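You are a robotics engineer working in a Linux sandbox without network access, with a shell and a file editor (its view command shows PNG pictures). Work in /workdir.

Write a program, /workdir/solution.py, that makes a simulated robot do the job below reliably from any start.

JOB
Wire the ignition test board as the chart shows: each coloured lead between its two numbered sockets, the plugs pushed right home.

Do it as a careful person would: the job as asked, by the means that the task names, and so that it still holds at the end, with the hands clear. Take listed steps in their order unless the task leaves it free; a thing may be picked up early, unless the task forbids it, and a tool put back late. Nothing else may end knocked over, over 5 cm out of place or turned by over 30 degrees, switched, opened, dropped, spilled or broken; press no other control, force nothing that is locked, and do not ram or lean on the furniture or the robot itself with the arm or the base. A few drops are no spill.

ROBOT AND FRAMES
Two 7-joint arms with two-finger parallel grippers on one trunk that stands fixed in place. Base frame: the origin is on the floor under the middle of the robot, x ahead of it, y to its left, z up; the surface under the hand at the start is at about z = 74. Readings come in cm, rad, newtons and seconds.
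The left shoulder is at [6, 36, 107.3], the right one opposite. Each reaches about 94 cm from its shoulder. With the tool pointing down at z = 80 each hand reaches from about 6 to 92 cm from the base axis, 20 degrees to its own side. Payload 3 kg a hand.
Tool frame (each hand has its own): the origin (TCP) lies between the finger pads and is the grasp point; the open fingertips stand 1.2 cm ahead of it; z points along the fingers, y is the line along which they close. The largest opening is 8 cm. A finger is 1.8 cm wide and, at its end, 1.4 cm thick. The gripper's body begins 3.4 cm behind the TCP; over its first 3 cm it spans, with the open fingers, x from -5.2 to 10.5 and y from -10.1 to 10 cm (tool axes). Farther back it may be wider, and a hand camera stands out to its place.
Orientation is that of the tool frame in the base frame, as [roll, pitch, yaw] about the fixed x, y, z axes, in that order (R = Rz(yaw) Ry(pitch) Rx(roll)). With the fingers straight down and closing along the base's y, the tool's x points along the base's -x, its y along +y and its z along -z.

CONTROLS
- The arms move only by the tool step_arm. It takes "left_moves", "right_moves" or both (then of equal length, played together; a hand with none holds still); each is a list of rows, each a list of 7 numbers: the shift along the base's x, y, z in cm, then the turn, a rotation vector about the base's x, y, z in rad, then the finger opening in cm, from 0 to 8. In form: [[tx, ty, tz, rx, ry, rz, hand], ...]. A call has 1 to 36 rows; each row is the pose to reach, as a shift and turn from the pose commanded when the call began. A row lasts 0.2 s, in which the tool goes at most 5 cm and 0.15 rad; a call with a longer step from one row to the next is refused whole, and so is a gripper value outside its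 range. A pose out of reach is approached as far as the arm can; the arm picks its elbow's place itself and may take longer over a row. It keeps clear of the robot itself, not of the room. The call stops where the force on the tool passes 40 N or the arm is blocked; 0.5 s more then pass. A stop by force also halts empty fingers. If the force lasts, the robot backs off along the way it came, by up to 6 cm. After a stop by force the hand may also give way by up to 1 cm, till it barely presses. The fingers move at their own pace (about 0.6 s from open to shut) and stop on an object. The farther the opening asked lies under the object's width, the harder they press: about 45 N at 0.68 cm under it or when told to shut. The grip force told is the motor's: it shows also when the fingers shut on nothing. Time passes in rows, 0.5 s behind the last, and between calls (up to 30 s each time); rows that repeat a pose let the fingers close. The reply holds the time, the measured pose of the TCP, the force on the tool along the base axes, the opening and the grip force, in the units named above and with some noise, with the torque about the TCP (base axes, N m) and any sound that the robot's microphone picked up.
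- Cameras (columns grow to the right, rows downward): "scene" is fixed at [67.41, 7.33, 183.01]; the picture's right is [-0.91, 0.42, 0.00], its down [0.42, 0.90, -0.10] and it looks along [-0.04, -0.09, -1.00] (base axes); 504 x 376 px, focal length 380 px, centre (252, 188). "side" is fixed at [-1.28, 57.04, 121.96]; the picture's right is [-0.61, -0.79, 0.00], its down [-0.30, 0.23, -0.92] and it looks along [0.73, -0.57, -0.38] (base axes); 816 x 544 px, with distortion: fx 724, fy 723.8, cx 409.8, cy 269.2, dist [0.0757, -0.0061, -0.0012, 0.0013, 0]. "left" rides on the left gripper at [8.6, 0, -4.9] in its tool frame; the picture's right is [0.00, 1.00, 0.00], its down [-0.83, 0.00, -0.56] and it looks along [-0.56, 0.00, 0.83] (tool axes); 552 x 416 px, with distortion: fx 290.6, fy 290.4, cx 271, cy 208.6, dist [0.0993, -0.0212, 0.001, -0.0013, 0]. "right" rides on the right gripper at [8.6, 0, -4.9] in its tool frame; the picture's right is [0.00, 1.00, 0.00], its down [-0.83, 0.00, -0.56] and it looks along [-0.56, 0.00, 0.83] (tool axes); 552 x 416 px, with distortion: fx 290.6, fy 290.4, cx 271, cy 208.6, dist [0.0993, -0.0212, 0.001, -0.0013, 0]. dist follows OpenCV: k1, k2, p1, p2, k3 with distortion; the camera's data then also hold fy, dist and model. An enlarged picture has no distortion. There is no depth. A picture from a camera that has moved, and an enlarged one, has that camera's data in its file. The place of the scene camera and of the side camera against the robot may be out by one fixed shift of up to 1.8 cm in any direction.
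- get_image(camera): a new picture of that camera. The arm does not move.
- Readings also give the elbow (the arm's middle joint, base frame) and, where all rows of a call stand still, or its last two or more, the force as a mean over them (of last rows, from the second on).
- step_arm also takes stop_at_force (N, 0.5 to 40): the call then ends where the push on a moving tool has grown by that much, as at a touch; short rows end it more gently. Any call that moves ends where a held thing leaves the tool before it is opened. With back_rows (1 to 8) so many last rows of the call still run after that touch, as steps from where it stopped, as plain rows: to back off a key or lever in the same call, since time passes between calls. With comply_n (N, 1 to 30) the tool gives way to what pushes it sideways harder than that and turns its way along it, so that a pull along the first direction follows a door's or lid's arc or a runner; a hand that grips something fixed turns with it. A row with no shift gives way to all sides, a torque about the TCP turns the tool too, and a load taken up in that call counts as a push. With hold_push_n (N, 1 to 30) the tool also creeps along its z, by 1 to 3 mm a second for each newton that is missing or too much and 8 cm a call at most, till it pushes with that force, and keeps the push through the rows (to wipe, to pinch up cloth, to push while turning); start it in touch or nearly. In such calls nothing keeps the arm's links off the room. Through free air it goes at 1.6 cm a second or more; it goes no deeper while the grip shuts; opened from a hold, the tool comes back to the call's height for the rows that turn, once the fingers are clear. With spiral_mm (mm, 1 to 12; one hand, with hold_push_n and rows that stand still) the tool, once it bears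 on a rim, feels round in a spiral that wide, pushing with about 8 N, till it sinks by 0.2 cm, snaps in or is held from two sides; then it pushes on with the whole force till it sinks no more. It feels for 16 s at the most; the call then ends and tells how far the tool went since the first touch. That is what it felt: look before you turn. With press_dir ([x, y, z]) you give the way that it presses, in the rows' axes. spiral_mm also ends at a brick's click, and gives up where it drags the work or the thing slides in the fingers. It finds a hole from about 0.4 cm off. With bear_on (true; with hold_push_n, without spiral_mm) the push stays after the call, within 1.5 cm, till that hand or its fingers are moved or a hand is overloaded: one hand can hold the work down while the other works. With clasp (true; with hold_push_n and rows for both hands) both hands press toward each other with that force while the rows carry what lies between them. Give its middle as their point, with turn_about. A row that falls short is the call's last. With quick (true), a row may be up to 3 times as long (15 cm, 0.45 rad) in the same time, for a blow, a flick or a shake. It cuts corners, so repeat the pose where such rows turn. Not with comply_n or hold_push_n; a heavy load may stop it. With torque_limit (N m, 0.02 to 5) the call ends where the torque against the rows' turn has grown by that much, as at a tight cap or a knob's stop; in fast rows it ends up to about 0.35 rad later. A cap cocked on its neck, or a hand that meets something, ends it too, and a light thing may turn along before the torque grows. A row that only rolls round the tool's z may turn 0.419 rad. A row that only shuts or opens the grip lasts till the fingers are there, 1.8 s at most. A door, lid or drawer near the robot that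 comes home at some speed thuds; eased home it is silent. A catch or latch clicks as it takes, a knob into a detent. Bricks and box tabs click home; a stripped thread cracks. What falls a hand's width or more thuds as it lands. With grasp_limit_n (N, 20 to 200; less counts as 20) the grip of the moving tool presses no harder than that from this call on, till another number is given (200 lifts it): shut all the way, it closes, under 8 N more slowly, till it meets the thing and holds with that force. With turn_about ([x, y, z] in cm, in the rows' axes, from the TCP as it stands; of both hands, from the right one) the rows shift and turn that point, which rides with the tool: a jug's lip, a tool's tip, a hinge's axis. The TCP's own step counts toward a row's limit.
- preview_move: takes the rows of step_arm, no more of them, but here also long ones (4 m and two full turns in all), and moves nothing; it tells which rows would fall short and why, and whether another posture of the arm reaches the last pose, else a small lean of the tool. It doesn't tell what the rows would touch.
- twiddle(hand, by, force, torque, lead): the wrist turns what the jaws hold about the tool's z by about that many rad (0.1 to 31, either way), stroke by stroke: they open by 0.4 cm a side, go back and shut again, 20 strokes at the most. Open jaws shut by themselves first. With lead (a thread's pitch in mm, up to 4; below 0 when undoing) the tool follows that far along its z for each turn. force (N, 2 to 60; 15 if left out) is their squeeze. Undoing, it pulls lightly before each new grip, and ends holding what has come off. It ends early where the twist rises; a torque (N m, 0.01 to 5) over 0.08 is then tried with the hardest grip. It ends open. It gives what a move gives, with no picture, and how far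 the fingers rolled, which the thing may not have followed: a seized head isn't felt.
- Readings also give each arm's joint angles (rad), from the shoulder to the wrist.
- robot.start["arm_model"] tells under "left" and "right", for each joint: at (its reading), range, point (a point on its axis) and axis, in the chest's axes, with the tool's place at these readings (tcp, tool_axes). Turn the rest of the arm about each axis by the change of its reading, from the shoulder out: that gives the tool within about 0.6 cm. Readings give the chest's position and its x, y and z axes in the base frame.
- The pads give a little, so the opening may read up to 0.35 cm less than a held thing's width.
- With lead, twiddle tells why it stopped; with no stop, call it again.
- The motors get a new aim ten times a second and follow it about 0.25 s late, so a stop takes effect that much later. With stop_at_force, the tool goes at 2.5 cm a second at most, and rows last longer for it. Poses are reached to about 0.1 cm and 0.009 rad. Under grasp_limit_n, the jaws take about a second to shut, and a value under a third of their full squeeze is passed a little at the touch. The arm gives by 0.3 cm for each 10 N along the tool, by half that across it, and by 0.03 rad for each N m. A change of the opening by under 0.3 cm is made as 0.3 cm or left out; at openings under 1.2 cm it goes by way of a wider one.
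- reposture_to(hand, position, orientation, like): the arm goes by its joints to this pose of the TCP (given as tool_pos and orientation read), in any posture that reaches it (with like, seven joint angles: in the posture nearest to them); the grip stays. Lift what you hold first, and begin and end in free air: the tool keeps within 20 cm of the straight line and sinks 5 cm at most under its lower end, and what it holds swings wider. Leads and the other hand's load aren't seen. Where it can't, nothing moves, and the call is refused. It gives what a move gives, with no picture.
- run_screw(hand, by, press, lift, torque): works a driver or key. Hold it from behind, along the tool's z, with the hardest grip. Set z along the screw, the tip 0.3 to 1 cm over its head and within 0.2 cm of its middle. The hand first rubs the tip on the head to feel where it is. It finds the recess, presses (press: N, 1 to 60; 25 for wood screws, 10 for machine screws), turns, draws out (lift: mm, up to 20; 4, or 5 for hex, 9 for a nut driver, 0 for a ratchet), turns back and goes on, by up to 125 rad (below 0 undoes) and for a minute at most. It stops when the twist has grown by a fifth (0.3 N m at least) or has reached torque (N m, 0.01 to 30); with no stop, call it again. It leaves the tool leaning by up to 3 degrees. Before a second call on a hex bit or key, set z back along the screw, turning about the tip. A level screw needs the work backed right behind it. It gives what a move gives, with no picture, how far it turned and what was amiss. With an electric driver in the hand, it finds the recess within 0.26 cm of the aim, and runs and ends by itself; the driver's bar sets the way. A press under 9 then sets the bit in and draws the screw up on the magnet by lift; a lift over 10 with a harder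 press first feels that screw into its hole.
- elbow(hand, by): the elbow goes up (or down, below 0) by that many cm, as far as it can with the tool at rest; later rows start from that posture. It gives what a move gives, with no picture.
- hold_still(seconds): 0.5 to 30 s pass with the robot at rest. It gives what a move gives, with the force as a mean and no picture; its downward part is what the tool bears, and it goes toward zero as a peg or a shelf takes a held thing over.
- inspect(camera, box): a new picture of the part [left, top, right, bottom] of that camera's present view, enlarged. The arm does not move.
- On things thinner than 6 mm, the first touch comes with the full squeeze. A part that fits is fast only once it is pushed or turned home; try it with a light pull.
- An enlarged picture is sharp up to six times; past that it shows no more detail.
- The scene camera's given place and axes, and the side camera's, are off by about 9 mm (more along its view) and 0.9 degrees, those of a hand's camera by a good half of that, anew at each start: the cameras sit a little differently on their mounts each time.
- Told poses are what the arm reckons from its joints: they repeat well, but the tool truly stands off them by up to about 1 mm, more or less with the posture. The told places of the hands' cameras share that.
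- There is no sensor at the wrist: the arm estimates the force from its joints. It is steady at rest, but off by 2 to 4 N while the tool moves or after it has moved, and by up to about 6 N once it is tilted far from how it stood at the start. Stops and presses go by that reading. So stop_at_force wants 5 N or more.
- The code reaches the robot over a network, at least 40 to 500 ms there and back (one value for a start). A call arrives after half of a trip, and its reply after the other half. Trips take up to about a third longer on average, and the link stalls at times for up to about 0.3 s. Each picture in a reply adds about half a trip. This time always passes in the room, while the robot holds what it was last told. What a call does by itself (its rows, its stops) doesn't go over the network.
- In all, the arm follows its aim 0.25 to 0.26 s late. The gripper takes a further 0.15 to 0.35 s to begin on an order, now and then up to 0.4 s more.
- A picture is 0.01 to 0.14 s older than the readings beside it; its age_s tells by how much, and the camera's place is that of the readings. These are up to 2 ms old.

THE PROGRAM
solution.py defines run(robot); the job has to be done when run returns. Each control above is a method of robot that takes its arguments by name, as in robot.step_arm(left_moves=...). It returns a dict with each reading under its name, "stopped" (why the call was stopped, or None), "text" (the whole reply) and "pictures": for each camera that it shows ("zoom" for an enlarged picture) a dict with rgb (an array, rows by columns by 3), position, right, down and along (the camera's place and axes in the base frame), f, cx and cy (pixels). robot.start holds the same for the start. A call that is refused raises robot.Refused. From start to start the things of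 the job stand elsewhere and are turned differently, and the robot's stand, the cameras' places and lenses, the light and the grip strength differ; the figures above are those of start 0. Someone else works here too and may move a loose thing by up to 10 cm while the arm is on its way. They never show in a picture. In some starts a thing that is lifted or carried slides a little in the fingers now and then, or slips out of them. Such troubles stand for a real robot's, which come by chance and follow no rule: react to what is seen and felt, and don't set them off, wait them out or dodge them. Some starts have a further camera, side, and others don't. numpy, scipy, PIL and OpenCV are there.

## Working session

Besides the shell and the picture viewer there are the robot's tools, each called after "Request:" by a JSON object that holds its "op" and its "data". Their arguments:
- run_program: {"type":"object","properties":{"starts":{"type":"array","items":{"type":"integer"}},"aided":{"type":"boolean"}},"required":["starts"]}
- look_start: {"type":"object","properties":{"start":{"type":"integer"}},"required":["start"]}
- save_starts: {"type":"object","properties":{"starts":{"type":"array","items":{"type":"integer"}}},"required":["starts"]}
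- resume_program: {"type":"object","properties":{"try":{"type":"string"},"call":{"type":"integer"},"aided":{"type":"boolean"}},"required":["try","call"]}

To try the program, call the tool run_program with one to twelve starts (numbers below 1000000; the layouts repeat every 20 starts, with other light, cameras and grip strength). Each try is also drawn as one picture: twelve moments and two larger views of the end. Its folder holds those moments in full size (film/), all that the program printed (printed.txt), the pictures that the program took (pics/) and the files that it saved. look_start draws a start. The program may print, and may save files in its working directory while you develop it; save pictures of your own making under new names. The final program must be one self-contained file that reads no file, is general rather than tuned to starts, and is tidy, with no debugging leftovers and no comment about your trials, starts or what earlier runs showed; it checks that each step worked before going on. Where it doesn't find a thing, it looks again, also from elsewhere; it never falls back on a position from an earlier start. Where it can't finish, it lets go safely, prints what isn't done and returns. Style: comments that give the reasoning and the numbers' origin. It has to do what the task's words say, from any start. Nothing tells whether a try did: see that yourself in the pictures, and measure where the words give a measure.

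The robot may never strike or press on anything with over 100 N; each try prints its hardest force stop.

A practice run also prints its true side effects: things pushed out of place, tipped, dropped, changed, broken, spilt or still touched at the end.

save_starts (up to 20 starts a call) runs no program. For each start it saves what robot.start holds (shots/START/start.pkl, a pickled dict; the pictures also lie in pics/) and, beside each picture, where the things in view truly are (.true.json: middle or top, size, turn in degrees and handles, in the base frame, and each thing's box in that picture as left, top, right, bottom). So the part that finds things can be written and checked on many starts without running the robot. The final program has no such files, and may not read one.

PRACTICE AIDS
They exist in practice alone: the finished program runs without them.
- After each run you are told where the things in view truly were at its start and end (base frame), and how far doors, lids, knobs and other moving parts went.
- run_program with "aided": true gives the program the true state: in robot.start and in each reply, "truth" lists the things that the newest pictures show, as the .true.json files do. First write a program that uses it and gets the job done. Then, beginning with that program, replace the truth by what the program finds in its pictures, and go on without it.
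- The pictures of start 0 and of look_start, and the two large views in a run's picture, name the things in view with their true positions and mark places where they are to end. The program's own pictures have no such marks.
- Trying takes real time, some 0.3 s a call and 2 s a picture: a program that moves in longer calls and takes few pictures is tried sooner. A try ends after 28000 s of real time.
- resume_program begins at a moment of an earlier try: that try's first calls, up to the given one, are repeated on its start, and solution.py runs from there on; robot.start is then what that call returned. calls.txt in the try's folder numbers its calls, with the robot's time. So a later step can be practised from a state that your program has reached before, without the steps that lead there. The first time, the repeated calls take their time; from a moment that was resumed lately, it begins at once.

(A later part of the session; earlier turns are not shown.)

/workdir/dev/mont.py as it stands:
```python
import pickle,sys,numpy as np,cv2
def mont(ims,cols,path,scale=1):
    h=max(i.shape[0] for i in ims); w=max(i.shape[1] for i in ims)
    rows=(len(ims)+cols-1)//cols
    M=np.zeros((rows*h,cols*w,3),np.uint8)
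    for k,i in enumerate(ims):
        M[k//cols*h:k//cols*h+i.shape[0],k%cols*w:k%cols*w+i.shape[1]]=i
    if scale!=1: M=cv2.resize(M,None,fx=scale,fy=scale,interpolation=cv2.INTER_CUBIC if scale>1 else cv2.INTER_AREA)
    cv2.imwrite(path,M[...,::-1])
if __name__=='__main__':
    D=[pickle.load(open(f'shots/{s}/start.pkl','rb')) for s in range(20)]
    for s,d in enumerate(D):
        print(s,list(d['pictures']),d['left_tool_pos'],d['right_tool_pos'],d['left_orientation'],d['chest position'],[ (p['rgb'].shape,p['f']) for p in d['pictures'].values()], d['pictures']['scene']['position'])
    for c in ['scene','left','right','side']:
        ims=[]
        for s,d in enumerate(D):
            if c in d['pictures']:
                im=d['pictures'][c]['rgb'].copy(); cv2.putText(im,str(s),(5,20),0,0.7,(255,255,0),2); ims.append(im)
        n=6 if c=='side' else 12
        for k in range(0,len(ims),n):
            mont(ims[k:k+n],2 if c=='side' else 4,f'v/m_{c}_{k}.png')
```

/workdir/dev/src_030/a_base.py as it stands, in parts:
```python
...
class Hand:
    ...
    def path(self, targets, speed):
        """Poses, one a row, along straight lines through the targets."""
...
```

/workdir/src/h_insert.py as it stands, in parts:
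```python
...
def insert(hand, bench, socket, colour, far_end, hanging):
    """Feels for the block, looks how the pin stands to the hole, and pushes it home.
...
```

Request:
{"op": "run_program", "data": {"starts": [5002,5003,5004,5005,5006,5012,5015,5019,5016,5009,5008,5011]}}

```text
start 5002: the program ran to its end; ended at 1256 s after 534 calls; force stops 0; side effects: none; picture: runs/030_start5002/film.png
truly, at the start (base frame, cm): red lead middle [44.7, 30.4, 74.3]; red plug middle [42.8, 18.7, 74.6], turned -177.0 degrees; red plug middle [48.0, 19.1, 74.6], turned 4.0 degrees; blue lead middle [58.8, 31.4, 74.3]; blue plug middle [54.2, 20.5, 74.6], turned 170.0 degrees; blue plug middle [59.3, 19.6, 74.6], turned 170.0 degrees; white lead middle [70.7, 30.3, 74.2]; white plug middle [64.5, 20.7, 74.6], turned 153.0 degrees; white plug middle [69.2, 18.3, 74.6], turned -27.0 degrees; yellow lead middle [40.1, -47.3, 74.3]; yellow plug middle [41.5, -35.6, 74.6], turned 160.0 degrees; yellow plug middle [46.4, -37.3, 74.6], turned -19.0 degrees; green lead middle [51.9, -43.5, 74.3]; green plug middle [51.2, -31.7, 74.6], turned 171.0 degrees; green plug middle [56.3, -32.6, 74.6], turned -9.0 degrees; black lead middle [64.1, -47.5, 74.3]
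truly, at the end (base frame, cm): red lead middle [49.8, 0.3, 80.6]; red plug middle [40.7, -4.1, 79.2], turned 53.0 degrees; red plug middle [47.8, 9.2, 79.2], turned -153.0 degrees; blue lead middle [50.9, -1.6, 80.2]; blue plug middle [48.1, 5.8, 79.2], turned -145.0 degrees; blue plug middle [40.9, -7.5, 79.2], turned 9.0 degrees; white lead middle [47.6, 8.3, 81.3]; white plug middle [40.0, 7.0, 79.2], turned 83.0 degrees; white plug middle [48.3, 2.4, 79.2], turned 51.0 degrees; yellow lead middle [49.8, -7.9, 82.2]; yellow plug middle [40.2, 3.5, 79.2], turned 34.0 degrees; yellow plug middle [49.8, -20.2, 79.2], turned -8.0 degrees; green lead middle [48.6, -15.2, 80.9]; green plug middle [41.1, -10.9, 79.2], turned 5.0 degrees; green plug middle [41.8, -20.7, 79.2], turned -13.0 degrees; black lead middle [52.6, -15.0, 82.6]
The chart says: {'red': [1, 8], 'blue': [2, 9], 'yellow': [5, 7], 'green': [10, 12], 'white': [3, 6], 'black': [4, 11]}
All twelve plugs are home.

start 5003: the program ran to its end; ended at 1110 s after 522 calls; force stops 0; side effects: none; picture: runs/030_start5003/film.png
truly, at the start (base frame, cm): red lead middle [38.4, 27.2, 74.3]; red plug middle [33.1, 16.7, 74.6], turned 166.0 degrees; red plug middle [38.2, 15.4, 74.6], turned -14.0 degrees; blue lead middle [48.7, 24.8, 74.3]; blue plug middle [48.9, 13.0, 74.6], turned -167.0 degrees; blue plug middle [53.9, 14.2, 74.6], turned -167.0 degrees; white lead middle [64.0, 27.9, 74.3]; white plug middle [58.1, 17.7, 74.6], turned 162.0 degrees; white plug middle [63.0, 16.1, 74.6], turned -17.0 degrees; yellow lead middle [34.1, -50.6, 74.3]; yellow plug middle [33.1, -38.9, 74.6], turned 172.0 degrees; yellow plug middle [38.3, -39.6, 74.6], turned -8.0 degrees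; green lead middle [45.7, -52.6, 74.3]; green plug middle [48.1, -41.0, 74.6], turned 156.0 degrees; green plug middle [52.8, -43.2, 74.6], turned -24.0 degrees; black lead middle [64.8, -50.4, 74.3]
truly, at the end (base frame, cm): red lead middle [46.1, -3.3, 80.3]; red plug middle [36.2, -8.2, 79.2], turned 174.0 degrees; red plug middle [44.4, 4.5, 79.2], turned -156.0 degrees; blue lead middle [46.7, -5.7, 80.5]; blue plug middle [44.4, 1.1, 79.2], turned -155.0 degrees; blue plug middle [36.3, -11.6, 79.2], turned -55.0 degrees; white lead middle [45.8, 4.9, 80.4]; white plug middle [36.4, 3.0, 79.2], turned -162.0 degrees; white plug middle [44.3, -2.3, 79.2], turned -135.0 degrees; yellow lead middle [44.5, -12.8, 82.7]; yellow plug middle [36.4, -0.5, 79.2], turned 31.0 degrees; yellow plug middle [44.1, -24.9, 79.2], turned -25.0 degrees; green lead middle [40.5, -22.1, 79.8]; green plug middle [36.2, -15.0, 79.2], turned 70.0 degrees; green plug middle [36.1, -24.8, 79.2], turned 178.0 degrees; black lead middle [45.6, -21.7, 81.3]
The chart says: {'red': [1, 8], 'blue': [2, 9], 'yellow': [5, 7], 'green': [10, 12], 'white': [3, 6], 'black': [4, 11]}
All twelve plugs are home.

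start 5004: the program ran to its end; ended at 1019 s after 514 calls; force stops 0; side effects: none; picture: runs/030_start5004/film.png
truly, at the start (base frame, cm): red lead middle [49.0, 26.0, 74.3]; red plug middle [51.6, 14.5, 74.6], turned -155.0 degrees; red plug middle [56.3, 16.7, 74.6], turned 25.0 degrees; blue lead middle [65.2, 30.6, 74.3]; blue plug middle [62.6, 19.1, 74.6], turned 180.0 degrees; blue plug middle [67.8, 19.1, 74.6], turned 179.0 degrees; white lead middle [79.0, 31.1, 74.3]; white plug middle [72.4, 21.3, 74.6], turned 159.0 degrees; white plug middle [77.2, 19.4, 74.6], turned -21.0 degrees; yellow lead middle [50.1, -48.0, 74.3]; yellow plug middle [49.7, -36.2, 74.6], turned 169.0 degrees; yellow plug middle [54.8, -37.2, 74.6], turned -10.0 degrees; green lead middle [60.9, -46.3, 74.3]; green plug middle [62.0, -34.6, 74.6], turned 162.0 degrees; green plug middle [67.0, -36.2, 74.6], turned -18.0 degrees; black lead middle [77.2, -48.3, 74.3]
truly, at the end (base frame, cm): red lead middle [61.4, -1.3, 79.9]; red plug middle [51.8, -6.1, 79.2], turned 167.0 degrees; red plug middle [59.0, 7.2, 79.2], turned -174.0 degrees; blue lead middle [62.0, -2.3, 80.8]; blue plug middle [59.2, 3.8, 79.2], turned -147.0 degrees; blue plug middle [52.1, -9.5, 79.2], turned -45.0 degrees; white lead middle [59.3, 8.3, 80.1]; white plug middle [51.1, 5.1, 79.2], turned -144.0 degrees; white plug middle [59.4, 0.4, 79.2], turned -2.0 degrees; yellow lead middle [60.1, -10.3, 81.9]; yellow plug middle [51.3, 1.6, 79.2], turned 36.0 degrees; yellow plug middle [60.9, -22.2, 79.2], turned -7.0 degrees; green lead middle [58.8, -20.8, 81.0]; green plug middle [52.3, -12.9, 79.2], turned -16.0 degrees; green plug middle [52.9, -22.7,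 79.2], turned -13.0 degrees; black lead middle [62.2, -18.9, 81.5]
The chart says: {'red': [1, 8], 'blue': [2, 9], 'yellow': [5, 7], 'green': [10, 12], 'white': [3, 6], 'black': [4, 11]}
All twelve plugs are home.

start 5005: the program ran to its end; ended at 1230 s after 535 calls; force stops 0; side effects: none; picture: runs/030_start5005/film.png
truly, at the start (base frame, cm): red lead middle [41.1, 45.6, 74.3]; red plug middle [39.5, 33.9, 74.6], turned -175.0 degrees; red plug middle [44.6, 34.4, 74.6], turned 5.0 degrees; blue lead middle [51.9, 47.0, 74.3]; blue plug middle [48.6, 35.7, 74.6], turned 176.0 degrees; blue plug middle [53.8, 35.4, 74.6], turned -3.0 degrees; white lead middle [59.2, 44.8, 74.3]; white plug middle [59.5, 33.0, 74.6], turned -166.0 degrees; white plug middle [64.5, 34.3, 74.6], turned 14.0 degrees; yellow lead middle [38.0, -30.7, 74.3]; yellow plug middle [38.8, -18.9, 74.6], turned 164.0 degrees; yellow plug middle [43.7, -20.3, 74.6], turned -16.0 degrees; green lead middle [52.2, -32.9, 74.3]; green plug middle [51.3, -21.1, 74.6], turned 172.0 degrees; green plug middle [56.5, -21.9, 74.6], turned -8.0 degrees; black lead middle [69.0, -31.0, 74.3]
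truly, at the end (base frame, cm): red lead middle [51.3, 14.7, 81.2]; red plug middle [41.5, 11.2, 79.2], turned 28.0 degrees; red plug middle [49.4, 24.0, 79.2], turned -166.0 degrees; blue lead middle [52.0, 12.4, 80.5]; blue plug middle [41.6, 7.8, 79.2], turned 48.0 degrees; blue plug middle [49.5, 20.6, 79.2], turned -147.0 degrees; white lead middle [49.8, 25.5, 81.0]; white plug middle [41.5, 22.4, 79.2], turned -146.0 degrees; white plug middle [49.5, 17.3, 79.2], turned 14.0 degrees; yellow lead middle [50.8, 7.6, 82.5]; yellow plug middle [41.5, 18.9, 79.2], turned 36.0 degrees; yellow plug middle [49.5, -5.3, 79.2], turned -14.0 degrees; green lead middle [48.8, -2.0, 81.4]; green plug middle [41.6, -5.4, 79.2], turned -25.0 degrees; green plug middle [41.5, 4.5, 79.2], turned -42.0 degrees; black lead middle [50.7, -2.1, 83.4]
The chart says: {'red': [1, 8], 'blue': [2, 9], 'yellow': [5, 7], 'green': [10, 12], 'white': [3, 6], 'black': [4, 11]}
All twelve plugs are home.

start 5006: the program ran to its end; ended at 1514 s after 690 calls; force stops 0; side effects: none; picture: runs/030_start5006/film.png
truly, at the start (base frame, cm): red lead middle [40.9, 41.4, 74.3]; red plug middle [42.6, 29.7, 74.6], turned -159.0 degrees; red plug middle [47.5, 31.6, 74.6], turned 21.0 degrees; blue lead middle [53.7, 41.6, 74.3]; blue plug middle [52.9, 29.8, 74.6], turned -172.0 degrees; blue plug middle [58.0, 30.6, 74.6], turned -172.0 degrees; white lead middle [65.3, 39.5, 74.3]; white plug middle [64.4, 27.7, 74.6], turned -172.0 degrees; white plug middle [69.5, 28.5, 74.6], turned 9.0 degrees; yellow lead middle [47.6, -35.8, 74.3]; yellow plug middle [42.2, -25.2, 74.6], turned 14.0 degrees; yellow plug middle [47.3, -24.1, 74.6], turned 12.0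 degrees; green lead middle [54.2, -37.2, 74.3]; green plug middle [52.1, -25.9, 74.6], turned -179.0 degrees; green plug middle [57.1, -25.5, 74.6], turned 178.0 degrees; black lead middle [62.4, -36.8, 74.3]
truly, at the end (base frame, cm): red lead middle [53.0, 10.4, 80.3]; red plug middle [42.8, 5.2, 79.2], turned 176.0 degrees; red plug middle [51.0, 17.8, 79.2], turned -167.0 degrees; blue lead middle [51.1, 5.0, 81.3]; blue plug middle [42.7, 1.8, 79.2], turned 30.0 degrees; blue plug middle [50.9, 14.4, 79.2], turned -164.0 degrees; white lead middle [46.4, 18.5, 80.2]; white plug middle [43.0, 16.3, 79.2], turned 29.0 degrees; white plug middle [50.8, 10.9, 79.2], turned -115.0 degrees; yellow lead middle [50.7, 0.8, 82.9]; yellow plug middle [50.5, -11.6, 79.2], turned -14.0 degrees; yellow plug middle [42.9, 12.9, 79.2], turned -94.0 degrees; green lead middle [50.1, -7.3, 82.0]; green plug middle [42.7, -1.7, 79.2], turned 93.0 degrees; green plug middle [42.5, -11.4, 79.2], turned -18.0 degrees; black lead middle [52.9, -7.7, 83.2]
The chart says: {'red': [1, 8], 'blue': [2, 9], 'yellow': [5, 7], 'green': [10, 12], 'white': [3, 6], 'black': [4, 11]}
The blue plug has come out of socket 2.
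blue lead: the plug has turned too far in the fingers
All twelve plugs are home.

start 5012: the program ran to its end; ended at 1251 s after 552 calls; force stops 0; side effects: none; picture: runs/030_start5012/film.png
truly, at the start (base frame, cm): red lead middle [35.2, 32.2, 74.3]; red plug middle [29.7, 21.7, 74.6], turned 165.0 degrees; red plug middle [34.7, 20.4, 74.6], turned -15.0 degrees; blue lead middle [43.9, 31.1, 74.3]; blue plug middle [40.2, 19.9, 74.6], turned 174.0 degrees; blue plug middle [45.3, 19.4, 74.6], turned 174.0 degrees; white lead middle [54.8, 28.7, 74.3]; white plug middle [54.1, 16.9, 74.6], turned -171.0 degrees; white plug middle [59.3, 17.7, 74.6], turned 10.0 degrees; yellow lead middle [36.2, -44.8, 74.3]; yellow plug middle [29.5, -35.1, 74.6], turned -158.0 degrees; yellow plug middle [34.3, -33.2, 74.6], turned 23.0 degrees; green lead middle [47.2, -44.4, 74.3]; green plug middle [43.4, -33.2, 74.6], turned -174.0 degrees; green plug middle [48.5, -32.7, 74.6], turned 6.0 degrees; black lead middle [54.8, -46.6, 74.3]
truly, at the end (base frame, cm): red lead middle [42.5, -1.5, 80.8]; red plug middle [32.1, -6.5, 79.2], turned 176.0 degrees; red plug middle [40.0, 6.4, 79.2], turned -167.0 degrees; blue lead middle [42.4, -5.2, 80.7]; blue plug middle [32.2, -9.9, 79.2], turned 39.0 degrees; blue plug middle [40.0, 3.0, 79.2], turned -134.0 degrees; white lead middle [39.5, 7.4, 80.0]; white plug middle [32.0, 4.7, 79.2], turned 22.0 degrees; white plug middle [40.0, -0.4, 79.2], turned -14.0 degrees; yellow lead middle [41.3, -10.3, 81.9]; yellow plug middle [32.0, 1.2, 79.2], turned 36.0 degrees; yellow plug middle [40.3, -23.0, 79.2], turned -16.0 degrees; green lead middle [37.9, -20.4, 81.8]; green plug middle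 [32.1, -13.2, 79.2], turned 63.0 degrees; green plug middle [32.2, -23.1, 79.2], turned 179.0 degrees; black lead middle [37.6, -20.7, 81.9]
The chart says: {'red': [1, 8], 'blue': [2, 9], 'yellow': [5, 7], 'green': [10, 12], 'white': [3, 6], 'black': [4, 11]}
All twelve plugs are home.

start 5015: the program ran to its end; ended at 1163 s after 554 calls; force stops 0; side effects: none; picture: runs/030_start5015/film.png
truly, at the start (base frame, cm): red lead middle [37.1, 23.2, 74.3]; red plug middle [36.0, 11.4, 74.6], turned -172.0 degrees; red plug middle [41.2, 12.1, 74.6], turned 8.0 degrees; blue lead middle [55.5, 23.1, 74.3]; blue plug middle [48.7, 13.4, 74.6], turned 157.0 degrees; blue plug middle [53.5, 11.4, 74.6], turned -22.0 degrees; white lead middle [63.6, 24.2, 74.3]; white plug middle [59.3, 13.1, 74.6], turned 171.0 degrees; white plug middle [64.4, 12.4, 74.6], turned -9.0 degrees; yellow lead middle [40.8, -54.1, 74.3]; yellow plug middle [35.8, -43.4, 74.6], turned -167.0 degrees; yellow plug middle [40.8, -42.2, 74.6], turned 13.0 degrees; green lead middle [50.3, -50.3, 74.3]; green plug middle [45.8, -39.4, 74.6], turned -170.0 degrees; green plug middle [50.9, -38.5, 74.6], turned 10.0 degrees; black lead middle [64.0, -50.8, 74.3]
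truly, at the end (base frame, cm): red lead middle [45.2, -6.3, 80.2]; red plug middle [35.5, -11.4, 79.2], turned 118.0 degrees; red plug middle [43.1, 1.6, 79.2], turned -147.0 degrees; blue lead middle [45.7, -7.9, 80.8]; blue plug middle [43.2, -1.8, 79.2], turned -148.0 degrees; blue plug middle [35.5, -14.7, 79.2], turned -66.0 degrees; white lead middle [44.2, 2.1, 80.2]; white plug middle [35.1, -0.2, 79.2], turned -165.0 degrees; white plug middle [43.3, -5.2, 79.2], turned 4.0 degrees; yellow lead middle [44.2, -15.4, 81.6]; yellow plug middle [35.3, -3.7, 79.2], turned 26.0 degrees; yellow plug middle [43.9, -27.7, 79.2], turned -15.0 degrees; green lead middle [38.0, -27.7, 79.5]; green plug middle [35.9, -28.0, 79.2], turned -179.0 degrees; green plug middle [35.7, -18.1, 79.2], turned -25.0 degrees; black lead middle [42.4, -25.0, 81.4]
The chart says: {'red': [1, 8], 'blue': [2, 9], 'yellow': [5, 7], 'green': [10, 12], 'white': [3, 6], 'black': [4, 11]}
All twelve plugs are home.

start 5019: the program ran to its end; ended at 1252 s after 534 calls; force stops 0; side effects: none; picture: runs/030_start5019/film.png
truly, at the start (base frame, cm): red lead middle [35.2, 24.6, 74.3]; red plug middle [33.1, 13.1, 74.6], turned -178.0 degrees; red plug middle [38.3, 13.2, 74.6], turned 2.0 degrees; blue lead middle [49.1, 25.0, 74.3]; blue plug middle [44.9, 14.0, 74.6], turned 171.0 degrees; blue plug middle [50.0, 13.3, 74.6], turned 171.0 degrees; white lead middle [65.9, 25.4, 74.2]; white plug middle [60.6, 15.1, 74.6], turned 162.0 degrees; white plug middle [65.5, 13.4, 74.6], turned -18.0 degrees; yellow lead middle [40.1, -53.2, 74.4]; yellow plug middle [35.0, -42.6, 74.6], turned 12.0 degrees; yellow plug middle [39.9, -41.3, 74.6], turned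 1.0 degrees; green lead middle [43.3, -49.3, 74.3]; green plug middle [46.1, -37.8, 74.6], turned 154.0 degrees; green plug middle [50.7, -40.2, 74.6], turned 156.0 degrees; black lead middle [62.7, -52.2, 74.3]
truly, at the end (base frame, cm): red lead middle [48.0, -5.5, 80.3]; red plug middle [37.5, -10.5, 79.2], turned 173.0 degrees; red plug middle [46.0, 2.0, 79.2], turned -166.0 degrees; blue lead middle [47.8, -9.2, 80.3]; blue plug middle [45.9, -1.3, 79.2], turned -151.0 degrees; blue plug middle [37.4, -13.8, 79.2], turned -56.0 degrees; white lead middle [45.4, 4.0, 80.8]; white plug middle [37.9, 0.7, 79.2], turned -77.0 degrees; white plug middle [45.7, -4.7, 79.2], turned 6.0 degrees; yellow lead middle [45.7, -15.2, 82.6]; yellow plug middle [37.8, -2.8, 79.2], turned 34.0 degrees; yellow plug middle [45.0, -27.3, 79.2], turned -14.0 degrees; green lead middle [38.3, -27.2, 79.7]; green plug middle [37.0, -27.0, 79.2], turned 176.0 degrees; green plug middle [37.3, -17.3, 79.2], turned -25.0 degrees; black lead middle [47.1, -23.6, 81.4]
The chart says: {'red': [1, 8], 'blue': [2, 9], 'yellow': [5, 7], 'green': [10, 12], 'white': [3, 6], 'black': [4, 11]}
All twelve plugs are home.

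start 5016: the program ran to its end; ended at 1426 s after 570 calls; force stops 0; side effects: none; picture: runs/030_start5016/film.png
truly, at the start (base frame, cm): red lead middle [44.0, 40.6, 74.3]; red plug middle [37.8, 30.6, 74.6], turned 161.0 degrees; red plug middle [42.5, 28.9, 74.6], turned 167.0 degrees; blue lead middle [48.9, 38.6, 74.4]; blue plug middle [50.3, 26.8, 74.6], turned 15.0 degrees; blue plug middle [53.9, 28.4, 74.6], turned 10.0 degrees; white lead middle [65.8, 40.1, 74.3]; white plug middle [61.6, 29.0, 74.6], turned 172.0 degrees; white plug middle [66.8, 28.3, 74.6], turned -8.0 degrees; yellow lead middle [34.4, -37.4, 74.3]; yellow plug middle [33.8, -25.6, 74.6], turned 170.0 degrees; yellow plug middle [38.9, -26.5, 74.6], turned -9.0 degrees; green lead middle [47.2, -38.2, 74.3]; green plug middle [45.1, -26.6, 74.6], turned 177.0 degrees; green plug middle [50.3, -26.8, 74.6], turned -3.0 degrees; black lead middle [55.8, -34.4, 74.3]
truly, at the end (base frame, cm): red lead middle [45.7, 10.5, 79.7]; red plug middle [35.8, 5.7, 79.2], turned 164.0 degrees; red plug middle [43.6, 18.7, 79.2], turned -161.0 degrees; blue lead middle [46.0, 8.3, 80.5]; blue plug middle [43.6, 15.3, 79.2], turned 49.0 degrees; blue plug middle [35.9, 2.4, 79.2], turned -96.0 degrees; white lead middle [44.0, 19.9, 80.9]; white plug middle [35.6, 16.9, 79.2], turned -165.0 degrees; white plug middle [43.7, 11.9, 79.2], turned 7.0 degrees; yellow lead middle [44.6, 1.5, 82.0]; yellow plug middle [35.7, 13.4, 79.2], turned 24.0 degrees; yellow plug middle [44.1, -10.7, 79.2], turned -14.0 degrees; green lead middle [43.3, -7.3, 81.6]; green plug middle [36.1, -10.9, 79.2], turned -24.0 degrees; green plug middle [35.9, -1.0, 79.2], turned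 -32.0 degrees; black lead middle [46.9, -6.1, 82.7]
The chart says: {'red': [1, 8], 'blue': [2, 9], 'yellow': [5, 7], 'green': [10, 12], 'white': [3, 6], 'black': [4, 11]}
blue lead: something was under the fingers
All twelve plugs are home.

start 5009: the program ran to its end; ended at 1415 s after 588 calls; force stops 0; side effects: none; picture: runs/030_start5009/film.png
truly, at the start (base frame, cm): red lead middle [42.5, 32.7, 74.2]; red plug middle [43.1, 20.9, 74.6], turned -164.0 degrees; red plug middle [48.1, 22.3, 74.6], turned 16.0 degrees; blue lead middle [60.1, 33.1, 74.3]; blue plug middle [54.4, 23.0, 74.6], turned 162.0 degrees; blue plug middle [59.2, 21.2, 74.6], turned 167.0 degrees; white lead middle [67.1, 38.2, 74.3]; white plug middle [65.5, 26.5, 74.6], turned 178.0 degrees; white plug middle [70.4, 26.9, 74.6], turned 7.0 degrees; yellow lead middle [49.3, -40.4, 74.3]; yellow plug middle [44.1, -29.9, 74.6], turned -166.0 degrees; yellow plug middle [49.1, -28.5, 74.6], turned -171.0 degrees; green lead middle [56.0, -41.9, 74.3]; green plug middle [58.4, -30.6, 74.6], turned 159.0 degrees; green plug middle [63.1, -32.4, 74.6], turned 154.0 degrees; black lead middle [74.2, -40.8, 74.3]
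truly, at the end (base frame, cm): red lead middle [55.2, 5.4, 79.7]; red plug middle [45.4, -0.2, 79.2], turned -167.0 degrees; red plug middle [53.0, 12.8, 79.2], turned -148.0 degrees; blue lead middle [55.0, 3.1, 79.5]; blue plug middle [53.1, 9.5, 79.2], turned -128.0 degrees; blue plug middle [45.5, -3.6, 79.2], turned -14.0 degrees; white lead middle [53.7, 14.0, 80.7]; white plug middle [45.1, 10.9, 79.2], turned -153.0 degrees; white plug middle [53.2, 6.1, 79.2], turned -102.0 degrees; yellow lead middle [52.7, -5.5, 84.3]; yellow plug middle [54.0, -16.5, 79.2], turned -22.0 degrees; yellow plug middle [45.2, 7.5, 79.2], turned -115.0 degrees; green lead middle [52.7, -14.1, 81.5]; green plug middle [45.7, -6.9, 79.2], turned 6.0 degrees; green plug middle [46.0, -16.8, 79.2], turned -6.0 degrees; black lead middle [54.9, -13.1, 82.7]
The chart says: {'red': [1, 8], 'blue': [2, 9], 'yellow': [5, 7], 'green': [10, 12], 'white': [3, 6], 'black': [4, 11]}
black lead: something was under the fingers
black lead: something was under the fingers
All twelve plugs are home.

start 5008: the program ran to its end; ended at 1107 s after 567 calls; force stops 0; side effects: none; picture: runs/030_start5008/film.png
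truly, at the start (base frame, cm): red lead middle [30.1, 25.0, 74.3]; red plug middle [29.6, 13.3, 74.6], turned -170.0 degrees; red plug middle [34.8, 14.2, 74.6], turned 11.0 degrees; blue lead middle [46.0, 21.5, 74.3]; blue plug middle [42.4, 10.3, 74.6], turned 175.0 degrees; blue plug middle [47.6, 9.8, 74.6], turned -4.0 degrees; white lead middle [53.2, 28.9, 74.3]; white plug middle [49.0, 17.8, 74.6], turned 173.0 degrees; white plug middle [54.2, 17.1, 74.6], turned -8.0 degrees; yellow lead middle [34.1, -52.8, 74.3]; yellow plug middle [28.7, -42.3, 74.6], turned -166.0 degrees; yellow plug middle [33.8, -41.0, 74.6], turned 15.0 degrees; green lead middle [48.1, -50.1, 74.5]; green plug middle [42.1, -40.4, 74.6], turned -167.0 degrees; green plug middle [46.4, -38.3, 74.6], turned 15.0 degrees; black lead middle [51.3, -50.1, 74.3]
truly, at the end (base frame, cm): red lead middle [43.0, -5.2, 80.3]; red plug middle [32.3, -10.6, 79.2], turned 175.0 degrees; red plug middle [40.7, 2.0, 79.2], turned -156.0 degrees; blue lead middle [42.5, -8.6, 80.2]; blue plug middle [40.6, -1.4, 79.2], turned -151.0 degrees; blue plug middle [32.2, -13.9, 79.2], turned -54.0 degrees; white lead middle [42.8, 0.8, 80.4]; white plug middle [32.7, 0.6, 79.2], turned -154.0 degrees; white plug middle [40.5, -4.8, 79.2], turned 31.0 degrees; yellow lead middle [40.8, -15.0, 81.8]; yellow plug middle [32.6, -2.9, 79.2], turned 34.0 degrees; yellow plug middle [39.9, -27.4, 79.2], turned -20.0 degrees; green lead middle [32.3, -19.4, 80.1]; green plug middle [31.9, -27.2, 79.2], turned 180.0 degrees; green plug middle [32.2, -17.3, 79.2], turned 56.0 degrees; black lead middle [36.9, -25.0, 82.1]
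The chart says: {'red': [1, 8], 'blue': [2, 9], 'yellow': [5, 7], 'green': [10, 12], 'white': [3, 6], 'black': [4, 11]}
yellow lead: the right hand cannot reach [ 34. -41.  79.]
All twelve plugs are home.

start 5011: the program ran to its end; ended at 1120 s after 558 calls; force stops 0; side effects: none; picture: runs/030_start5011/film.png
truly, at the start (base frame, cm): red lead middle [42.9, 34.7, 74.3]; red plug middle [35.9, 25.4, 74.6], turned -23.0 degrees; red plug middle [40.5, 23.0, 74.6], turned -21.0 degrees; blue lead middle [47.2, 35.8, 74.3]; blue plug middle [44.8, 24.3, 74.6], turned -8.0 degrees; blue plug middle [49.5, 24.3, 74.6], turned 178.0 degrees; white lead middle [61.2, 34.4, 74.3]; white plug middle [59.3, 22.7, 74.6], turned -176.0 degrees; white plug middle [64.5, 23.1, 74.6], turned 4.0 degrees; yellow lead middle [35.2, -44.1, 74.3]; yellow plug middle [35.3, -32.3, 74.6], turned 167.0 degrees; yellow plug middle [40.3, -33.5, 74.6], turned -13.0 degrees; green lead middle [52.0, -40.1, 74.3]; green plug middle [48.8, -28.7, 74.6], turned 3.0 degrees; green plug middle [54.1, -28.5, 74.6], turned 180.0 degrees; black lead middle [57.5, -40.9, 74.3]
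truly, at the end (base frame, cm): red lead middle [46.7, 5.5, 80.1]; red plug middle [36.7, -0.1, 79.2], turned 175.0 degrees; red plug middle [44.3, 12.9, 79.2], turned -171.0 degrees; blue lead middle [46.7, 3.7, 79.8]; blue plug middle [36.8, -3.5, 79.2], turned -167.0 degrees; blue plug middle [44.4, 9.5, 79.2], turned -154.0 degrees; white lead middle [45.6, 11.4, 82.7]; white plug middle [36.3, 11.1, 79.2], turned 31.0 degrees; white plug middle [44.5, 6.1, 79.2], turned 9.0 degrees; yellow lead middle [45.3, -4.1, 81.4]; yellow plug middle [36.5, 7.6, 79.2], turned 18.0 degrees; yellow plug middle [45.2, -16.4, 79.2], turned -12.0 degrees; green lead middle [43.7, -11.5, 80.5]; green plug middle [37.2, -16.7, 79.2], turned -11.0 degrees; green plug middle [36.9, -6.8, 79.2], turned -150.0 degrees; black lead middle [45.6, -13.0, 81.4]
The chart says: {'red': [1, 8], 'blue': [2, 9], 'yellow': [5, 7], 'green': [10, 12], 'white': [3, 6], 'black': [4, 11]}
All twelve plugs are home.
```

```bash
cd /workdir && cat dev/ends.py && ls runs | grep '^030' && diff solution.py dev/final_030.py && echo same
```

```text
"""ends.py run : the final check pictures of each start (left and right half of the board)"""
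import sys,glob,os,cv2,numpy as np; sys.path.insert(0,'/workdir/dev')
from mont import mont
ims=[]
for d in sorted(glob.glob(f'/workdir/runs/{sys.argv[1]}_*')):
    if len(sys.argv)>2 and d.split('start')[1] not in sys.argv[2:]: continue
    z=sorted(glob.glob(d+'/pics/*_zoom.png'),key=lambda f:int(os.path.basename(f).split('_')[0]))[-6:]
    a,b=cv2.imread(z[1]),cv2.imread(z[4])[::-1,::-1]
    h,w=a.shape[:2]; im=np.vstack([x[:,int(w*.2):int(w*.92)] for x in (a,b)])[...,::-1]
    im=cv2.resize(im,(380,int(380*im.shape[0]/im.shape[1])),interpolation=cv2.INTER_AREA); cv2.putText(im,d.split('start')[1],(3,20),0,.7,(255,0,255),2); ims.append(im)
mont(ims,min(4,len(ims)),'/tmp/m.png')
030_start5002
030_start5003
030_start5004
030_start5005
030_start5006
030_start5008
030_start5009
030_start5011
030_start5012
030_start5015
030_start5016
030_start5019
same
```

```bash
cd /workdir && python3 dev/ends.py 030 && python3 -c "
from PIL import Image; print(Image.open('/tmp/m.png').size)"; ls runs/030_start5006; cat runs/030_start5006/printed.txt | head -60
```

```text
(1520, 2394)
calls.txt
film
film.png
pics
printed.txt
solution.py
The chart says: {'red': [1, 8], 'blue': [2, 9], 'yellow': [5, 7], 'green': [10, 12], 'white': [3, 6], 'black': [4, 11]}
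The blue plug has come out of socket 2.
blue lead: the plug has turned too far in the fingers
All twelve plugs are home.
```

View /tmp/m.png

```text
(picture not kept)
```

```bash
cd /workdir && wc -l runs/030_start5006/calls.txt && ls runs/030_start5006/pics | grep png | wc -l && grep -n "has come out" -B40 -A25 solution.py | sed -n 1,110p; cut -c1-110 runs/030_start5006/calls.txt | sed -n 1,12p
```

```text
690 runs/030_start5006/calls.txt
121
1597-    leave_plug(hand)
1598-    raise Trouble(f"the plug in socket {socket} could not be drawn out")
1599-
1600-
1601-def hue_share(view, hole, colour):
1602-    """How much of the outline of a plug in that hole shows its hue; NaN if out of view.
1603-
1604-    An empty socket gives none, and a plug with a cord across it still 0.3.
1605-    """
1606-    body = view.sample(view.rgb, np.linspace(hole + 0.5 * UP, hole + 2.3 * UP, 7)[:, None]
1607-                       + 0.4 * AROUND)
1608-    return hue_maps(body / view.hand.cream)[0][colour].mean()
1609-
1610-
1611-def shows_hole(view, hole):
1612-    middle = hole_middle(view, hole, 0.4)
1613-    # A shaded plug can pass for a hole, but the ring round it is under half as bright
1614-    # as the blocks, and that of a hole over two thirds.
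1615-    return middle is not None and view.sample(
1616-        view.rgb, middle + 0.6 * AROUND).mean(axis=1).min() > 0.6 * view.hand.cream.mean()
1617-
1618-
1619-def check_sockets(hands, bench):
1620-    """Looks at the board from above, and forgets the plugs that are no longer in."""
1621-    views = []
1622-    for hand in hands:
1623-        for x, y in ((7, 32), (12, 18), (8, 14), (7, 5)):
1624-            pose = Frame(bench.beside(hand.side, x, y, 25), tool_axes(-90 * hand.side, -20))
1625-            hand.travel(pose, pose)
1626-            if y > 20:
1627-                hand.grip(8)    # anything caught in the fingers falls on bare wood
1628-            else:
1629-                views.append(hand.zoom(bench.beside(hand.side, 4, y - 3, SOCKET_HEIGHT), 26))
1630-        hand.travel(hand.home())
1631-        hand.sounds.clear()
1632-    for socket, seat in list(bench.seated.items()):
1633-        hole = bench.hole(socket)
1634-        hue_gone = seat.colour in HUES and np.fmax.reduce(
1635-            [hue_share(view, hole, seat.colour) for view in views]) < 0.12
1636-        if hue_gone or any(shows_hole(view, hole) for view in views):
1637:            print(f"The {seat.colour} plug has come out of socket {socket}.")
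1638-            del bench.seated[socket]
1639-
1640-
1641-# ---------------------------------------------------------------- the job
1642-
1643-def unfold(hand, bench):
1644-    """Frees a stuck arm by its joints, on the way with the most room that strays least."""
1645-    def cost(joints):
1646-        way = [hand.pose_at(step) for step in np.linspace(hand.joints, joints, 9)[1:]]
1647-        places = np.array([pose.origin for pose in way])
1648-        # The cords arch up to 12 cm over the bench.
1649-        room = min(bench.clearance(way, hand.opening), places[:, 2].min() - bench.z - 12, 5)
1650-        return np.linalg.norm(places - hand.pose.origin, axis=1).max() / 10 - room
1651-
1652-    if hand.stuck:
1653-        swing = np.radians(heading(hand.pose.origin - hand.shoulder))
1654-        postures = itertools.product(swing + np.array([-0.3, 0, 0.3]), np.arange(-0.8, 0.3, 0.2),
1655-                                     (2.3, 2.5, 2.7, 2.85))
1656-        for joints in sorted(itertools.starmap(plain_posture, postures), key=cost)[:10]:
1657-            if hand.stuck:
1658-                hand.reposture(joints)
1659-
1660-
1661-def let_go(hand, bench, pointing):
1662-    """After a step that failed: lays down a plug that the hand holds, and gets into free air.
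1 2.0 s step_arm
2 4.6 s step_arm
3 7.3 s step_arm
4 7.6 s get_image
5 11.3 s step_arm
6 11.6 s get_image
7 13.7 s step_arm
8 14.0 s get_image
9 16.7 s step_arm
10 16.9 s get_image
11 21.1 s step_arm
12 21.3 s get_image
```

View /workdir/runs/030_start5006/film.png

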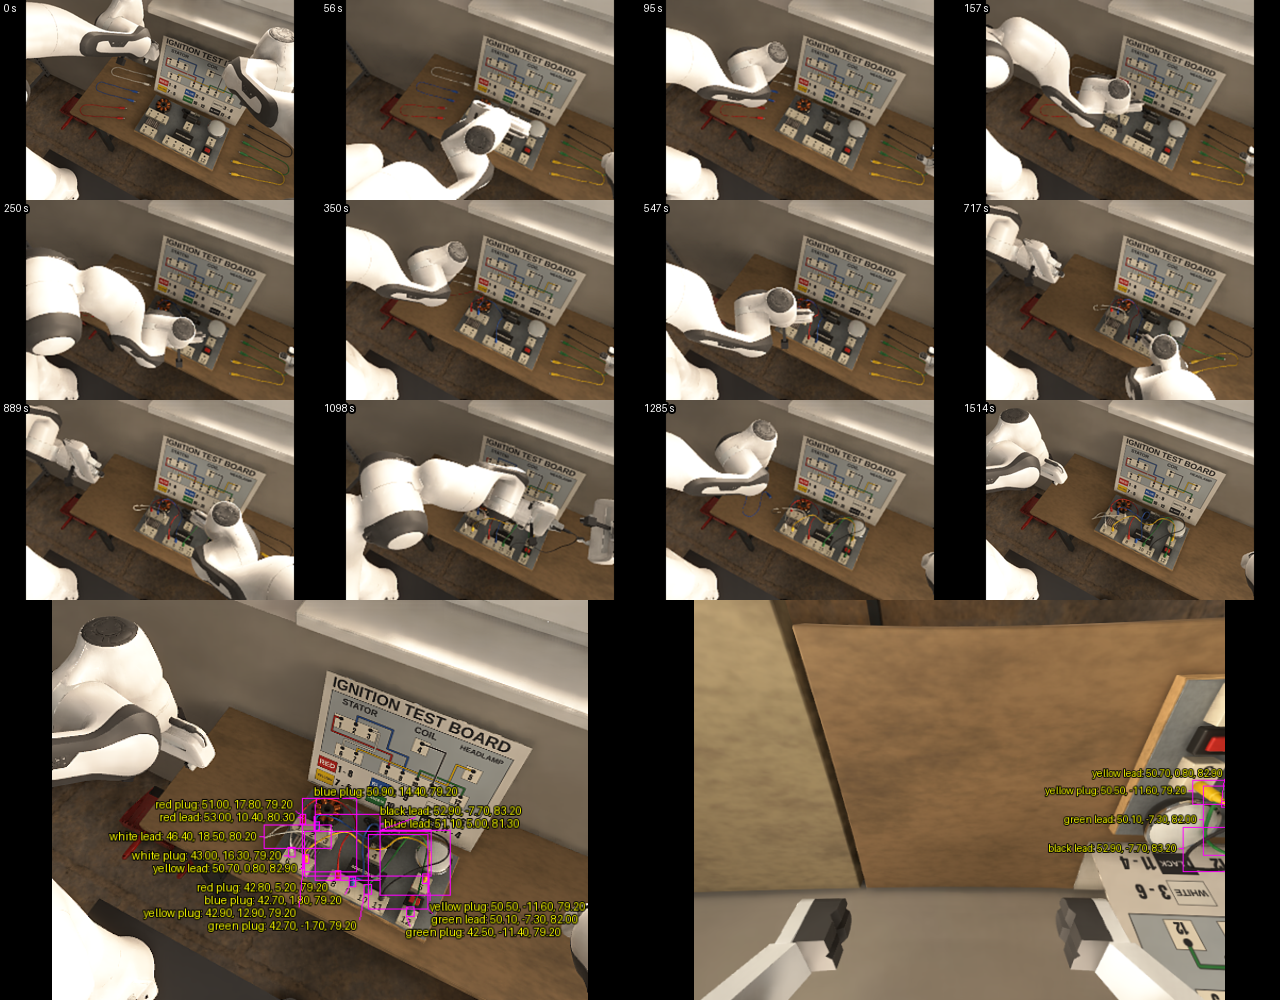

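```bash
cd /workdir && ls runs/030_start5006/film; ls runs/030_start5006/pics | grep png | tr '\n' ' '; echo; grep -n -E "inspect|get_image" runs/030_start5006/calls.txt | awk -F: '{print $2}' | awk '{printf "%s:%s:%s ", $1,$2,substr($4,1,1)}'
```

```text
00_0s.png
01_56s.png
02_95s.png
03_157s.png
04_250s.png
05_350s.png
06_547s.png
07_717s.png
08_889s.png
09_1098s.png
10_1285s.png
11_1514s.png
000_left.png 000_right.png 000_scene.png 000_side.png 005_left.png 007_left.png 010_left.png 012_left.png 015_left.png 017_left.png 021_right.png 024_right.png 026_right.png 029_right.png 031_right.png 036_left.png 037_zoom.png 038_zoom.png 043_left.png 045_left.png 051_right.png 053_right.png 061_left.png 064_left.png 067_left.png 095_zoom.png 102_zoom.png 113_left.png 115_left.png 119_left.png 143_zoom.png 149_zoom.png 158_left.png 160_left.png 162_left.png 186_zoom.png 192_zoom.png 199_left.png 202_left.png 205_left.png 228_zoom.png 233_zoom.png 241_left.png 243_left.png 257_left.png 259_left.png 261_left.png 285_zoom.png 291_zoom.png 299_left.png 301_left.png 303_left.png 324_zoom.png 328_zoom.png 341_right.png 343_right.png 345_right.png 367_zoom.png 371_zoom.png 380_right.png 382_right.png 385_right.png 406_zoom.png 413_zoom.png 420_right.png 422_right.png 424_right.png 446_zoom.png 450_zoom.png 458_right.png 460_right.png 463_right.png 484_zoom.png 488_zoom.png 495_right.png 497_right.png 499_right.png 521_zoom.png 526_zoom.png 533_right.png 535_right.png 538_right.png 559_zoom.png 564_zoom.png 574_zoom.png 576_zoom.png 578_zoom.png 584_zoom.png 586_zoom.png 588_zoom.png 592_left.png 594_left.png 598_right.png 600_right.png 609_left.png 611_left.png 615_left.png 617_left.png 627_zoom.png 639_zoom.png 641_zoom.png 643_zoom.png 648_zoom.png 650_zoom.png 652_zoom.png 657_left.png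 659_left.png 661_left.png 683_zoom.png 689_zoom.png 696_left.png 698_left.png 700_left.png 720_zoom.png 726_zoom.png 738_zoom.png 740_zoom.png 742_zoom.png 748_zoom.png 750_zoom.png 752_zoom.png 
4:7.6:g 6:11.6:g 8:14.0:g 10:16.9:g 12:21.3:g 14:23.9:g 17:31.0:g 19:33.4:g 21:36.3:g 23:40.8:g 25:43.4:g 28:56.4:g 29:57.7:i 30:58.2:i 34:66.1:g 36:67.9:g 40:78.5:g 42:80.4:g 48:95.2:g 50:97.0:g 52:100.7:g 74:153.3:i 80:161.8:i 89:182.1:g 91:183.9:g 94:192.8:g 114:239.8:i 120:248.5:i 127:266.3:g 129:268.2:g 131:272.3:g 152:323.4:i 157:332.4:i 164:349.8:g 166:351.7:g 169:360.8:g 189:410.9:i 194:418.7:i 201:435.4:g 203:437.4:g 216:469.2:g 218:471.1:g 220:475.8:g 242:529.2:i 248:537.8:i 255:555.7:g 257:557.7:g 259:565.5:g 278:611.0:i 282:617.6:i 294:647.8:g 296:649.6:g 298:653.7:g 319:706.4:i 323:712.9:i 331:731.9:g 333:734.4:g 336:742.6:g 356:790.3:i 362:798.9:i 369:815.5:g 371:817.5:g 373:821.9:g 394:873.8:i 398:879.8:i 405:896.4:g 407:898.2:g 410:906.7:g 430:955.1:i 434:960.7:i 441:977.2:g 443:979.0:g 445:983.0:g 466:1035.8:i 470:1042.4:i 477:1059.1:g 479:1060.9:g 482:1069.5:g 502:1117.5:i 507:1125.0:i 517:1149.0:i 519:1150.8:i 521:1152.8:i 526:1164.5:i 528:1166.2:i 530:1168.2:i 534:1178.4:g 536:1180.3:g 540:1189.5:g 542:1191.4:g 551:1214.0:g 553:1216.0:g 556:1219.3:g 558:1221.4:g 568:1260.2:i 579:1289.4:i 581:1291.2:i 583:1293.2:i 588:1303.0:i 590:1304.8:i 592:1306.9:i 597:1319.3:g 599:1321.1:g 601:1328.7:g 622:1383.7:i 628:1392.3:i 635:1408.9:g 637:1410.8:g 639:1415.2:g 658:1458.2:i 664:1466.6:i 676:1492.3:i 678:1494.1:i 680:1496.0:i 685:1506.3:i 687:1508.1:i 689:1510.0:i 
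```

```bash
cd /workdir && python3 - <<'E'
import cv2,sys,numpy as np
sys.path.insert(0,'dev')
from mont import mont
d='runs/030_start5006/pics/'
ims=[]
for n in ['186_zoom','228_zoom','233_zoom','285_zoom','291_zoom','324_zoom','328_zoom','574_zoom','576_zoom','578_zoom','592_left','594_left','609_left','611_left','615_left','627_zoom']:
    im=cv2.imread(d+n+'.png')[...,::-1].copy()
    im=cv2.resize(im,(400,300),interpolation=cv2.INTER_AREA); cv2.putText(im,n,(3,20),0,.6,(255,0,255),2); ims.append(im)
mont(ims,4,'/tmp/m.png')
E
```

```text
(no output)
```

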